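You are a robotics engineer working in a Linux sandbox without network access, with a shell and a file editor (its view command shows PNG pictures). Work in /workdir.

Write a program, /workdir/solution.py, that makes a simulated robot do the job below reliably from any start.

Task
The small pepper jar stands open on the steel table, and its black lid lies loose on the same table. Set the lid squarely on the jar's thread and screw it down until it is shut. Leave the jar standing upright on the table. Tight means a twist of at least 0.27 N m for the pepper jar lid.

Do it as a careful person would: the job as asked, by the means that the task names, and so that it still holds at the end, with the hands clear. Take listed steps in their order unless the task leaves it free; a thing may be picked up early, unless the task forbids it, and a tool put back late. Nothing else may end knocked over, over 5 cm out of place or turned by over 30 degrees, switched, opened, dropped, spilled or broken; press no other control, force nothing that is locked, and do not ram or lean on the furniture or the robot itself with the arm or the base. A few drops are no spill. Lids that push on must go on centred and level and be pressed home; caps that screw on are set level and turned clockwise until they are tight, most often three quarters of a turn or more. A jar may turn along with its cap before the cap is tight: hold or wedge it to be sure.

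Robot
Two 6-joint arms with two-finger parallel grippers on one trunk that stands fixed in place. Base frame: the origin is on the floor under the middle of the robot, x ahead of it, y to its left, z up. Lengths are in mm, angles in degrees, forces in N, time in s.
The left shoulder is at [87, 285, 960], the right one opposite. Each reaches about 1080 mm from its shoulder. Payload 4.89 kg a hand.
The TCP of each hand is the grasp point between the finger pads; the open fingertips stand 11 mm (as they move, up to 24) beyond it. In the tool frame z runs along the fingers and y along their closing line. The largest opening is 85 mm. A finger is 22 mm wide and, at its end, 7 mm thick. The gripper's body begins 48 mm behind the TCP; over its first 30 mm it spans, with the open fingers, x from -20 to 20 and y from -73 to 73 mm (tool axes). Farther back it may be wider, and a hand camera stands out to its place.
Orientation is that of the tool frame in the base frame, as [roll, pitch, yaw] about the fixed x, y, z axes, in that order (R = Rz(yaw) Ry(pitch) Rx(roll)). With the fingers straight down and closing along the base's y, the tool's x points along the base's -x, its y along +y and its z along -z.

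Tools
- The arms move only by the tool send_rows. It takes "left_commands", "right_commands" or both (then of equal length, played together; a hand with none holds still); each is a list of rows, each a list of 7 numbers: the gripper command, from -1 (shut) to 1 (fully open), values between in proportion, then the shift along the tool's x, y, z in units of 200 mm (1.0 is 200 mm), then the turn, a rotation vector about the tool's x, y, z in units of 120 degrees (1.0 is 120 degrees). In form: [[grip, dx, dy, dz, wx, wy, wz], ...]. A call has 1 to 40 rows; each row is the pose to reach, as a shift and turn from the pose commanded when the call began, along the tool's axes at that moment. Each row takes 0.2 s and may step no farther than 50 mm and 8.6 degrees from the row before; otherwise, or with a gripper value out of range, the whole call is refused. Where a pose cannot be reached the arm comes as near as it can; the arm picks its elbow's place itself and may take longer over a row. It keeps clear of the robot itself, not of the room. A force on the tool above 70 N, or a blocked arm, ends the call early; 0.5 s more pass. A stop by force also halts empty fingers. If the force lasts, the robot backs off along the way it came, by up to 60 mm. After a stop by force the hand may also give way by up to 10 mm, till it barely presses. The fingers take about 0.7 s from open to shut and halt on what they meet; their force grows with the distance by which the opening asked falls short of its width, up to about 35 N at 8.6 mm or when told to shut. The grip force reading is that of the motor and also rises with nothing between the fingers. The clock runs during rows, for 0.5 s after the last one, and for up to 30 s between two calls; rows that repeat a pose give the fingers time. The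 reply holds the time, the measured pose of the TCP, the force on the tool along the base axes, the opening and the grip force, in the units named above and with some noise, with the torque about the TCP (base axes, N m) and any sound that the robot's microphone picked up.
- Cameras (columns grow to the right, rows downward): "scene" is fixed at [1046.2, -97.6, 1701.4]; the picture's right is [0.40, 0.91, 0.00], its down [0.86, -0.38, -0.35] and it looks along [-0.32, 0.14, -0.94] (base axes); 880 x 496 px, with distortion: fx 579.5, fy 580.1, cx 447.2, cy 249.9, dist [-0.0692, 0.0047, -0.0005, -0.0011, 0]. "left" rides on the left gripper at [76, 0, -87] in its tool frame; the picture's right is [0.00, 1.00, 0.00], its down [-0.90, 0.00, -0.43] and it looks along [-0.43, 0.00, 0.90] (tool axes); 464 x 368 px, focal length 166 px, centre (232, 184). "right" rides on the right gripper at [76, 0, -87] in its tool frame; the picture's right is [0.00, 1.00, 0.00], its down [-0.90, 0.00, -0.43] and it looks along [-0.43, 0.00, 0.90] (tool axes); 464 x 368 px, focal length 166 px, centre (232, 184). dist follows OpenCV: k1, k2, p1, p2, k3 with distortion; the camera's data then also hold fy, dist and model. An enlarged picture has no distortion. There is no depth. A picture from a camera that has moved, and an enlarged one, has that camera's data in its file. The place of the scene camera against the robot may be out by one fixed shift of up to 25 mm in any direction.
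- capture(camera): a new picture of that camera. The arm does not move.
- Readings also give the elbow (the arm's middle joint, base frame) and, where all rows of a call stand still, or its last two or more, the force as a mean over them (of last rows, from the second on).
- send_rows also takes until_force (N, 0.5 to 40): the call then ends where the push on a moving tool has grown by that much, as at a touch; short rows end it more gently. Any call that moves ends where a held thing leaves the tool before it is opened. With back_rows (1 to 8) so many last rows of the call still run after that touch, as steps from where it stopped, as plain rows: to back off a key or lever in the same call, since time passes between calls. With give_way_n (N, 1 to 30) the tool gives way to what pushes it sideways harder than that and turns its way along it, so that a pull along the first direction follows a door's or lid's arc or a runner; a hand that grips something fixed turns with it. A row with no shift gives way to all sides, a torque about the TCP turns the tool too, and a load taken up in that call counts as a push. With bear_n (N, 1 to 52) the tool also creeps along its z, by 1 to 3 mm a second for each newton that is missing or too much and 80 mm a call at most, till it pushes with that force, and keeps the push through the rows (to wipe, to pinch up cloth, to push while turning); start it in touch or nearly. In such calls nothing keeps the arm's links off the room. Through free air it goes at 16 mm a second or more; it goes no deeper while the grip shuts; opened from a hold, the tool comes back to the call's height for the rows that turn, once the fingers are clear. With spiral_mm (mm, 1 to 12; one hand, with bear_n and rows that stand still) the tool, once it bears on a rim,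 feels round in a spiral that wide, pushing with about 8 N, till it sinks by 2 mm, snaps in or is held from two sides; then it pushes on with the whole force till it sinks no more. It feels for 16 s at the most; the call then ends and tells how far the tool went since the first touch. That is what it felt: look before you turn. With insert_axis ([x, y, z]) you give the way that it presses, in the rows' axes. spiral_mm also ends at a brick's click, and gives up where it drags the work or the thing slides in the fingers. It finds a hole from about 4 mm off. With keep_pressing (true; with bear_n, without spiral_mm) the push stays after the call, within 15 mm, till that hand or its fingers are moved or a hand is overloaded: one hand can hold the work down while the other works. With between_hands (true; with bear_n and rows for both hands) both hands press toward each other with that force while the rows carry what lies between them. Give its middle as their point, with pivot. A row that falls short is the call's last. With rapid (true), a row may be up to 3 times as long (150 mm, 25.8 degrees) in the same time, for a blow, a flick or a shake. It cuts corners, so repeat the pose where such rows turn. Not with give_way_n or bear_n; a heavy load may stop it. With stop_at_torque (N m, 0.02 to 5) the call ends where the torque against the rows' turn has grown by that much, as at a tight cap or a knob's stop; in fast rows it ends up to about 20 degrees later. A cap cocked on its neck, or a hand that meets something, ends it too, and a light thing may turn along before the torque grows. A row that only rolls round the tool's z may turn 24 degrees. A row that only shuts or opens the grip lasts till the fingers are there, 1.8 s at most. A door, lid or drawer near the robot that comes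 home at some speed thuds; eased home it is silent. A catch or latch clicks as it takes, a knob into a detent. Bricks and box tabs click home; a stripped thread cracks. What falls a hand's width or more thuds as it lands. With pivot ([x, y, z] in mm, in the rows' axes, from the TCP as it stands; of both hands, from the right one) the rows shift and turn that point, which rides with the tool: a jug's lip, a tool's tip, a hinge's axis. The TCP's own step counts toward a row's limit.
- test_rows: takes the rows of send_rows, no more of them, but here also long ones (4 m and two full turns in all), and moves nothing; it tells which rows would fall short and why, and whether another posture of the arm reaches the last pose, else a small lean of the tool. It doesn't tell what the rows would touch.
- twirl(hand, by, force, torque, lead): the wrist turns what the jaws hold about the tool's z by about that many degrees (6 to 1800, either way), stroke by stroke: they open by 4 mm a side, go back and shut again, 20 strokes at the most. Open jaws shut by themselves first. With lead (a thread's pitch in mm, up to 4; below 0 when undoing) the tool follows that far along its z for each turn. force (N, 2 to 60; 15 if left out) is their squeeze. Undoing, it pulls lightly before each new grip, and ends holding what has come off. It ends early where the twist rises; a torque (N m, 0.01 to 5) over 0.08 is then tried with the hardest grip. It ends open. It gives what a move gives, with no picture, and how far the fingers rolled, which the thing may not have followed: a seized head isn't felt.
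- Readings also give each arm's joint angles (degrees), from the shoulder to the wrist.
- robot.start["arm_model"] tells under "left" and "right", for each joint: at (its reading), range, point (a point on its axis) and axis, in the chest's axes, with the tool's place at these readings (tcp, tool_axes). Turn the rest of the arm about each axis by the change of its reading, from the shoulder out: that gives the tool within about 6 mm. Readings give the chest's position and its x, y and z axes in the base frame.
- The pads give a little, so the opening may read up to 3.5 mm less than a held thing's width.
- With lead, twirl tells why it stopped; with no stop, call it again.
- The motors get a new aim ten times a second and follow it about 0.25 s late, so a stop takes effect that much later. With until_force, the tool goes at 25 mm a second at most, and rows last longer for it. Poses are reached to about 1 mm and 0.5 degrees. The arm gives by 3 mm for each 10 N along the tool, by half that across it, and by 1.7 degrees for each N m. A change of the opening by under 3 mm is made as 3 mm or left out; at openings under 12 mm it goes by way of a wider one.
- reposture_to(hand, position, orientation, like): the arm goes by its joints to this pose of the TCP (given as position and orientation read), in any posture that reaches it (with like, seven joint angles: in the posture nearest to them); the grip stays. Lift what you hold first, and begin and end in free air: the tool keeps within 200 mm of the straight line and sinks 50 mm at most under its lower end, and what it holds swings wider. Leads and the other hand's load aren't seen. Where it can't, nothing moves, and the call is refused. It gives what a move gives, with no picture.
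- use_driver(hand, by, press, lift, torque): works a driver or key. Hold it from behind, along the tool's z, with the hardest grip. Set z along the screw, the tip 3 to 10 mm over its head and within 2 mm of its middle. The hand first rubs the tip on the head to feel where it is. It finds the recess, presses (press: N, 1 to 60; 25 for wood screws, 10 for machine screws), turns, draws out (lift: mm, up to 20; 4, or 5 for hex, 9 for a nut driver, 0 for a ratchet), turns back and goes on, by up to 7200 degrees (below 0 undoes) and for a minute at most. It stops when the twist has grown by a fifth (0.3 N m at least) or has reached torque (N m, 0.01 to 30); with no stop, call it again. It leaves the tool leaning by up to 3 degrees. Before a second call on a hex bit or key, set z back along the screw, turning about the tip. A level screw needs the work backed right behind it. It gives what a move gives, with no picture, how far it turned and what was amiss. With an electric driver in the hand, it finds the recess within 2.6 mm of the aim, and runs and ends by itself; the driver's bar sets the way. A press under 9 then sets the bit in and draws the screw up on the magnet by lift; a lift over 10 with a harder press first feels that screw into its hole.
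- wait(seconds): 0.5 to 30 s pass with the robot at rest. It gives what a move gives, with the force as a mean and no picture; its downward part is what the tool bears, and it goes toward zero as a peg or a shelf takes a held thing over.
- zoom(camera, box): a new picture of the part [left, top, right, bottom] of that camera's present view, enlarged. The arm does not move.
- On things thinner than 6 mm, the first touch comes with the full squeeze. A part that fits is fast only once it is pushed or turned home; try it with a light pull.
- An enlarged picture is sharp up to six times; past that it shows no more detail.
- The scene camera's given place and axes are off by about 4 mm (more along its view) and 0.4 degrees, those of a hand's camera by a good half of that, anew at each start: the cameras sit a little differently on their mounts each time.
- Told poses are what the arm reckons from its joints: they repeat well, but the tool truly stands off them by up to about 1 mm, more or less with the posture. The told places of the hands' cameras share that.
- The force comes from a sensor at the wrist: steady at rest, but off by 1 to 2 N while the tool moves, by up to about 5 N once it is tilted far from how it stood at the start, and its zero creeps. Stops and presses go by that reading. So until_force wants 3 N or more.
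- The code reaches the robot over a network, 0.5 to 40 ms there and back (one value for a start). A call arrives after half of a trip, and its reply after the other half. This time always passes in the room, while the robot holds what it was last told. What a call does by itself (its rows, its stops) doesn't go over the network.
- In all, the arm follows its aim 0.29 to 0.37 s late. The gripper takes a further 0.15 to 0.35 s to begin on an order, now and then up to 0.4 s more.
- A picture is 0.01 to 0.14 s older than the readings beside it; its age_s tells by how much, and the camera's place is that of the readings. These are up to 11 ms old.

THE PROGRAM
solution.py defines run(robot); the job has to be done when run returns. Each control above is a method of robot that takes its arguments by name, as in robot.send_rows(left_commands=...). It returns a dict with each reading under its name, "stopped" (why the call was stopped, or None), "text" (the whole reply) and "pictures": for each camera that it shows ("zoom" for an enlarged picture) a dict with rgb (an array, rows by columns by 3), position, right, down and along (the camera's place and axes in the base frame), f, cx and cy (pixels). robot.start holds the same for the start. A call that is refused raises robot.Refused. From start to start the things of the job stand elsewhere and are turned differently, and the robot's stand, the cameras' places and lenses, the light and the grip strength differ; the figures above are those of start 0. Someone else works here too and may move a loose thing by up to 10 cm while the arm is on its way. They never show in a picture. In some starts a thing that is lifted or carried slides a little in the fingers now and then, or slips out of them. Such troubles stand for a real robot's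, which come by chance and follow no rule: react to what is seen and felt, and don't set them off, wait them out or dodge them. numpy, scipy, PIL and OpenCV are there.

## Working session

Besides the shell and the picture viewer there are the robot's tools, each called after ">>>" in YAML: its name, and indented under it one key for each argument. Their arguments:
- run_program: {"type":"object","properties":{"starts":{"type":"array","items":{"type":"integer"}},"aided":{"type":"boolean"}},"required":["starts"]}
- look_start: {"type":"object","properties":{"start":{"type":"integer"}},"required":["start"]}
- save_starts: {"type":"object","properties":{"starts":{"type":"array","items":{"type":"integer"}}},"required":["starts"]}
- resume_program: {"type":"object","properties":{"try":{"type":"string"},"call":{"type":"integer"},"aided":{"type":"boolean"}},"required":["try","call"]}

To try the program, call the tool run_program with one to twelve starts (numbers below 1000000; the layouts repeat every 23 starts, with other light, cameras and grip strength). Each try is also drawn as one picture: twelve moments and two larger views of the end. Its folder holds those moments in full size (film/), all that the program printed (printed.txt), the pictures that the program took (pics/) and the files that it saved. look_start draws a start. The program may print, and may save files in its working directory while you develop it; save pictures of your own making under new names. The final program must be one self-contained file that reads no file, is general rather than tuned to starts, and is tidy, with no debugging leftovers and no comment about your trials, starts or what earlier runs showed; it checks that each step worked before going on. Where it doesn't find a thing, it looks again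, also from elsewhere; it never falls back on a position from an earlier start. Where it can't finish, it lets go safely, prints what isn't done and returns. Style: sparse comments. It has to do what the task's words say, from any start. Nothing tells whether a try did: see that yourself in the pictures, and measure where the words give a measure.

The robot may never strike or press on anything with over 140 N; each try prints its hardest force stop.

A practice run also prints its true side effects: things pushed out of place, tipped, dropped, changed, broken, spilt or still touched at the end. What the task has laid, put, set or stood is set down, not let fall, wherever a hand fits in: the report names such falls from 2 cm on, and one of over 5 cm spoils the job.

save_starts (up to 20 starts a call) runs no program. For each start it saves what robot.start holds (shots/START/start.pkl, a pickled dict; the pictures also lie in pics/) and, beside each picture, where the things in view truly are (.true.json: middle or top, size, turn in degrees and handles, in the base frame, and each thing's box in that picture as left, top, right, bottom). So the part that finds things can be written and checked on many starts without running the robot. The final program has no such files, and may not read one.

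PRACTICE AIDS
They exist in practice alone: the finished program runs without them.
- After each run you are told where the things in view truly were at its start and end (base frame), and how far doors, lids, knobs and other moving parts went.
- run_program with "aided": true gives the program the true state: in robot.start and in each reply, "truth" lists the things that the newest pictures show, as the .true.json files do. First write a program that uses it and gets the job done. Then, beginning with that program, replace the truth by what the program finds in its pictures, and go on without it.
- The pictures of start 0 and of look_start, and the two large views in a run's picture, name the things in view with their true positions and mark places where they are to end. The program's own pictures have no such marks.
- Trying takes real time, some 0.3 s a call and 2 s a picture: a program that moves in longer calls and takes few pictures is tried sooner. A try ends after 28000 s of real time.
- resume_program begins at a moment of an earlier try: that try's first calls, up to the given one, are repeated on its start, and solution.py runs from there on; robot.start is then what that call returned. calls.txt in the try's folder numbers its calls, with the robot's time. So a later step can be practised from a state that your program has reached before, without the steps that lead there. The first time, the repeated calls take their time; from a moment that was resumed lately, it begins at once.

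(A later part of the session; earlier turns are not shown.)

View /workdir/runs/044_start710022/film.png

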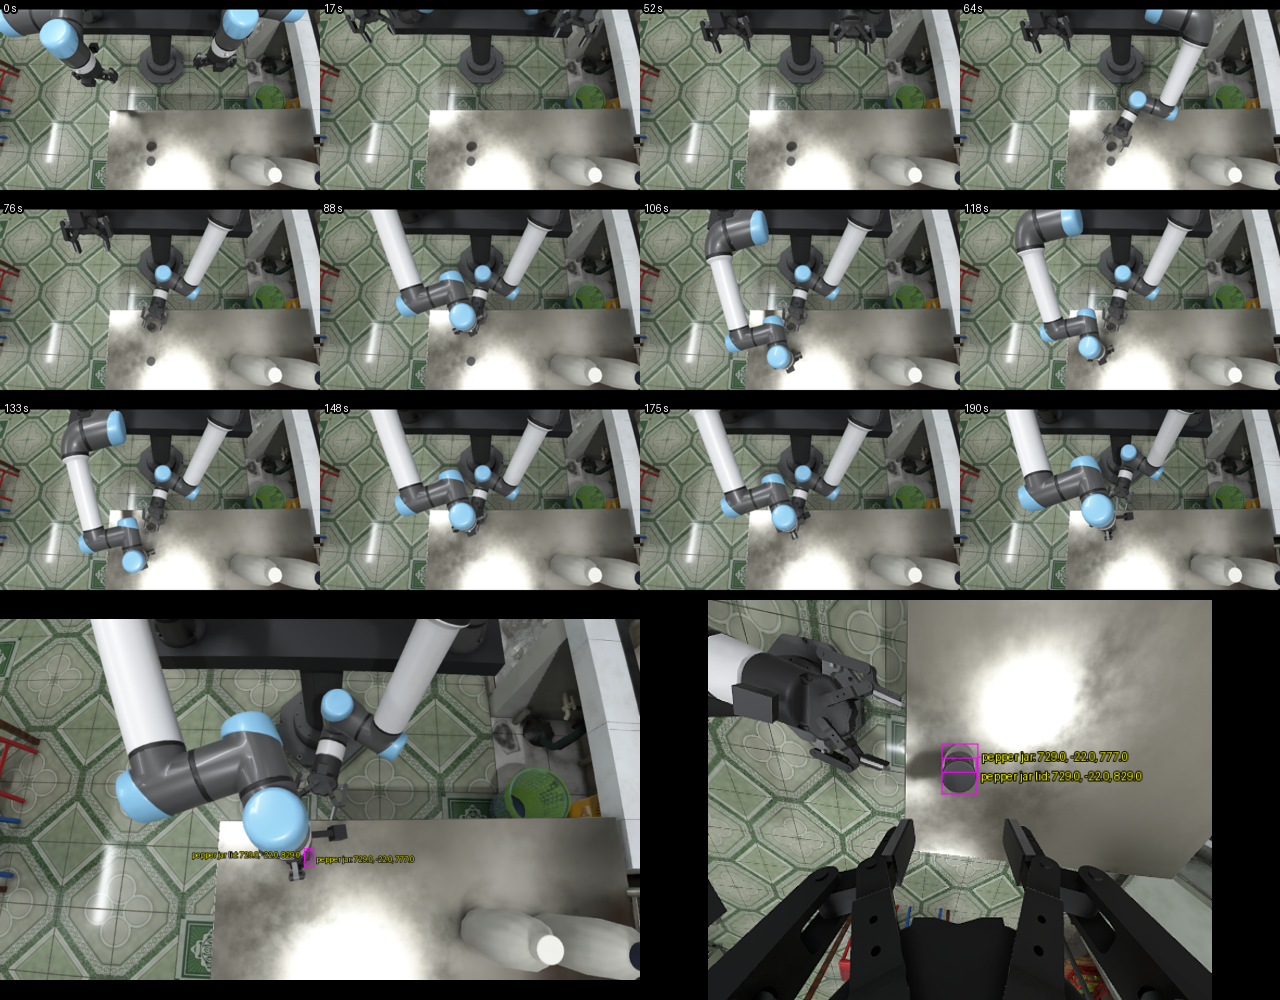

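```bash
cd /workdir && sed -n 70,106p runs/044_start710017/calls.txt | tr '\n' ';'; echo; echo; sed -n 62,100p runs/044_start710013/calls.txt | tr '\n' ';'; echo; echo; grep -n -i -B3 -A10 "SLIPPED" runs/040_start690045/printed.txt | cut -c1-260 | head -50; echo; grep -l "SLIPPED" runs/*/printed.txt
```

```text
70 115.2 s send_rows;71 116.9 s send_rows;72 116.9 s zoom;73 118.4 s send_rows;74 120.4 s send_rows;75 121.6 s send_rows;76 139.7 s send_rows;77 142.0 s send_rows;78 143.7 s send_rows;79 143.7 s zoom;80 145.6 s send_rows;81 148.6 s send_rows;82 149.9 s send_rows;83 151.8 s send_rows;84 153.1 s send_rows;85 154.4 s send_rows;86 155.6 s send_rows;87 156.9 s send_rows;88 159.3 s send_rows;89 162.4 s send_rows;90 165.4 s send_rows;91 168.5 s send_rows;92 170.4 s send_rows;93 172.3 s send_rows;94 174.2 s send_rows;95 176.1 s send_rows;96 177.6 s send_rows;97 179.0 s send_rows;98 180.5 s send_rows;99 182.0 s send_rows;100 183.7 s send_rows;101 185.4 s send_rows;102 185.4 s zoom;103 187.8 s send_rows;104 189.7 s send_rows;105 192.4 s send_rows;106 192.4 s zoom;

62 100.6 s send_rows;63 102.6 s send_rows;64 104.8 s send_rows;65 106.5 s send_rows;66 108.3 s send_rows;67 110.0 s send_rows;68 110.0 s zoom;69 111.5 s send_rows;70 114.3 s send_rows;71 116.4 s send_rows;72 118.0 s send_rows;73 118.0 s zoom;74 119.8 s send_rows;75 122.8 s send_rows;76 124.3 s send_rows;77 126.3 s send_rows;78 127.5 s send_rows;79 128.8 s send_rows;80 130.0 s send_rows;81 131.2 s send_rows;82 133.1 s send_rows;83 136.1 s send_rows;84 139.1 s send_rows;85 142.2 s send_rows;86 144.0 s send_rows;87 145.8 s send_rows;88 147.7 s send_rows;89 149.5 s send_rows;90 150.9 s send_rows;91 152.3 s send_rows;92 153.8 s send_rows;93 155.2 s send_rows;94 156.8 s send_rows;95 158.5 s send_rows;96 158.5 s zoom;97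 160.9 s send_rows;98 162.7 s send_rows;99 165.3 s send_rows;100 165.3 s zoom;
```

```bash
cd /workdir && for d in runs/*_start61* runs/*_start62*; do echo "$(basename $d):$(grep -c zoom $d/calls.txt)"; done | tr '\n' ' '; echo
```

```text
026_start610001:22 026_start610002:24 026_start610003:24 026_start610004:24 026_start610005:24 026_start610006:24 026_start610007:24 026_start610008:24 026_start610009:24 026_start610010:24 026_start610011:56 026_start610012:24 027_start610011:24 028_start610011:22 029_start610011:22 030_start610011:22 031_start610011:22 032_start610011:22 033_start610011:22 034_start610011:22 035_start610001:22 035_start610002:29 035_start610003:24 035_start610004:24 035_start610005:24 035_start610006:24 035_start610007:24 035_start610008:24 035_start610009:24 035_start610010:24 035_start610011:24 035_start610012:24 036_start620001:24 036_start620002:24 036_start620003:24 036_start620004:24 036_start620005:24 036_start620006:22 036_start620007:24 036_start620008:24 036_start620009:24 036_start620010:24 036_start620011:24 036_start620012:24 037_start620013:24 037_start620014:24 037_start620015:24 037_start620016:24 037_start620017:24 037_start620018:24 037_start620019:24 037_start620020:24 037_start620021:22 037_start620022:24 037_start620023:64 037_start620024:24 038_start620017:16 038_start620023:16 038_start620024:16 040_start620023:32 
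```

View /workdir/runs/044_start710017/film.png

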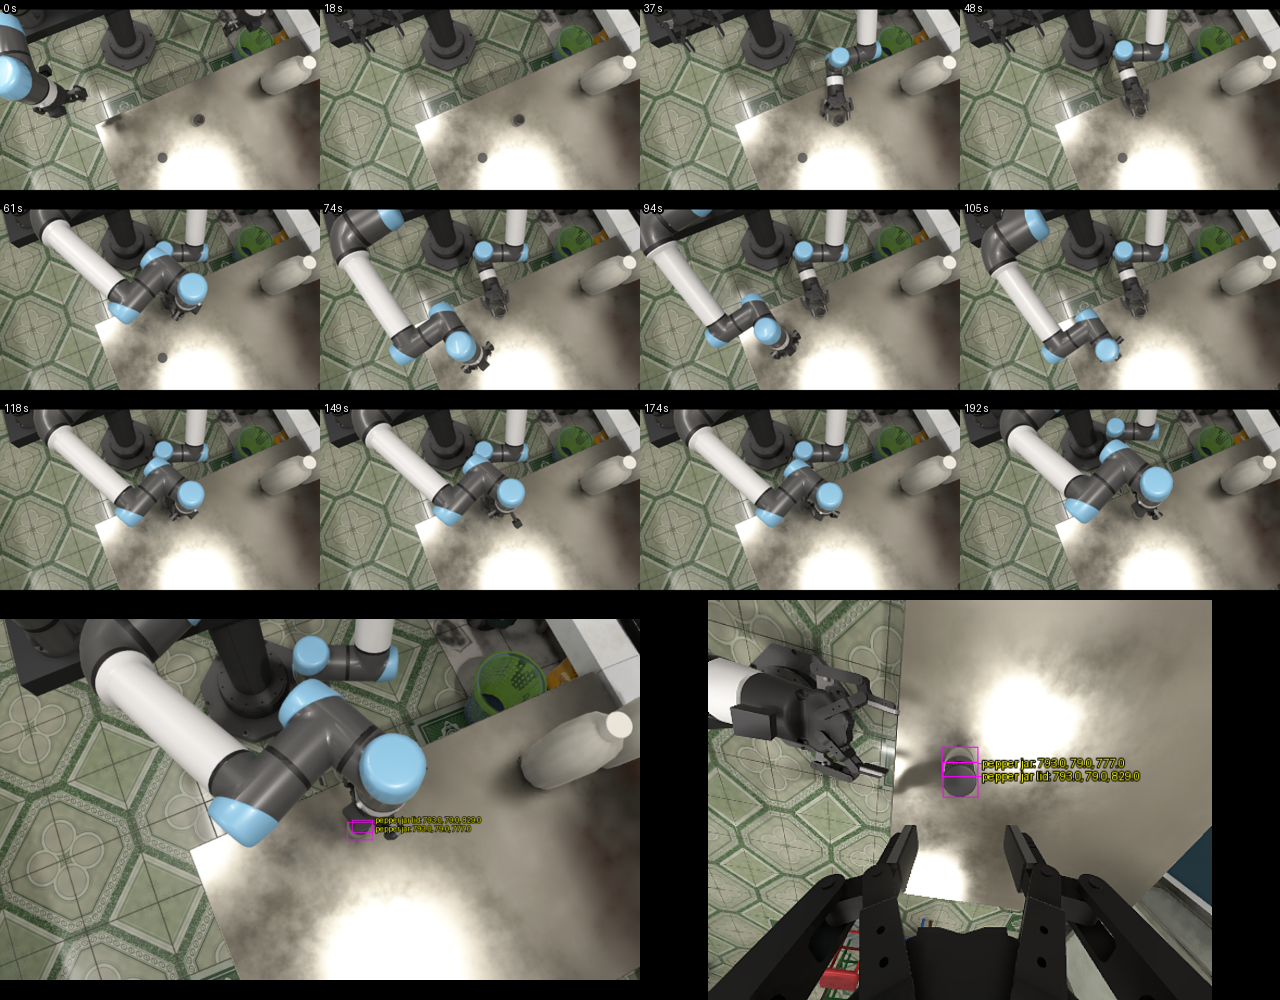

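```bash
cd /workdir && ls runs/044_start710017/pics | tr '\n' ' '; echo; grep -n -B5 -A8 "SLIPPED" runs/040_start690045/log.txt | cut -c1-240; python3 - <<'E'
from PIL import Image
import glob
fs=sorted(glob.glob('/workdir/runs/044_start710017/pics/*.png'))[-4:]
print(fs)
ims=[Image.open(f).convert('RGB') for f in fs]
W=sum(i.width for i in ims[:2]);H=ims[0].height*2
m=Image.new('RGB',(W,H))
for k,i in enumerate(ims): m.paste(i,((k%2)*ims[0].width,(k//2)*ims[0].height))
m.save('/workdir/dev/m710017.png')
E
```

```text
000_left.json 000_left.png 000_right.json 000_right.png 000_scene.json 000_scene.png 004_zoom.json 004_zoom.png 005_zoom.json 005_zoom.png 006_zoom.json 006_zoom.png 007_zoom.json 007_zoom.png 010_zoom.json 010_zoom.png 011_zoom.json 011_zoom.png 012_zoom.json 012_zoom.png 013_zoom.json 013_zoom.png 020_zoom.json 020_zoom.png 023_zoom.json 023_zoom.png 025_zoom.json 025_zoom.png 027_zoom.json 027_zoom.png 041_zoom.json 041_zoom.png 050_zoom.json 050_zoom.png 053_zoom.json 053_zoom.png 054_zoom.json 054_zoom.png 058_zoom.json 058_zoom.png 060_zoom.json 060_zoom.png 074_zoom.json 074_zoom.png 077_zoom.json 077_zoom.png 089_zoom.json 089_zoom.png 098_zoom.json 098_zoom.png 126_zoom.json 126_zoom.png 130_zoom.json 130_zoom.png 
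18-[69s p16] mouth 0.25 ring [4.79, -1.9, -1.92]
19-[76s p17] see lid [1000.17, -118.91, 717.68] 0.88 0.83 hollow 0.13 
20-[78s p18] see lid [999.34, -119.59, 719.67] 0.89 0.93 hollow 0.10 
21-[84s p18] pinch 17.61 24 [994.1, -121.4, 746.9] 43.7 43.9 
22-[88s p18] STOP right stopped in row 9 (right hand): the held thing left the tool; the commanded pose is now the measured one [904.5, -162.1, 756.4]
23:[88s p18] SLIPPED right stopped in row 9 (right hand): the held thing left the tool; the commanded pose is now the measured one [904.5, -162.1, 756.4] 35.6  
24-[92s p19] mouth 0.23 ring [4.35, -1.83, -1.58]
25-[95s p20] see lid [889.22, -166.51, 720.19] 0.76 0.84 hollow -0.14 
26-[99s p21] see lid [889.66, -166.65, 719.76] 0.85 0.88 hollow -0.04 
27-[102s p22] see lid [889.78, -166.98, 720.32] 0.72 0.83 hollow 0.08 
28-[108s p22] pinch 17.00 0 [889.2, -167.3, 742.5] 43.7 43.2 
29-[114s p22] route right 2 16.52 [847.5, -21.57, 870.5]
30-[119s p23] in hand [-0.85, -0.21, 22.3] 0.83 0.89 world [848.85, -22.29, 848.1] 
31-[121s p23] above [0.37, -0.09, 118.1]  
['/workdir/runs/044_start710017/pics/089_zoom.png', '/workdir/runs/044_start710017/pics/098_zoom.png', '/workdir/runs/044_start710017/pics/126_zoom.png', '/workdir/runs/044_start710017/pics/130_zoom.png']
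```

View /workdir/dev/m710017.png

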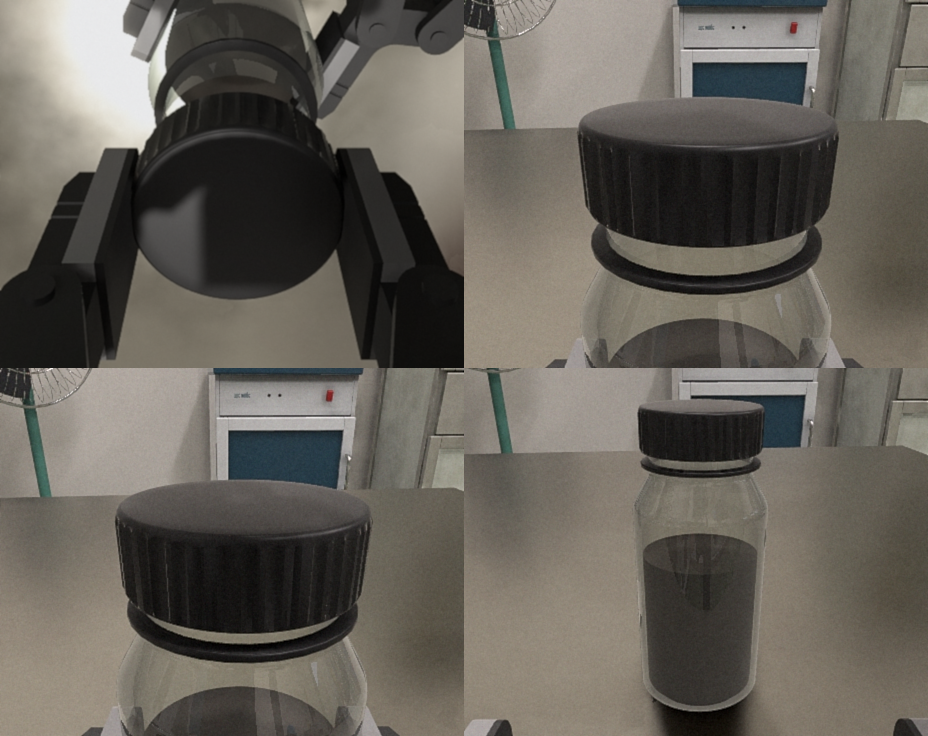

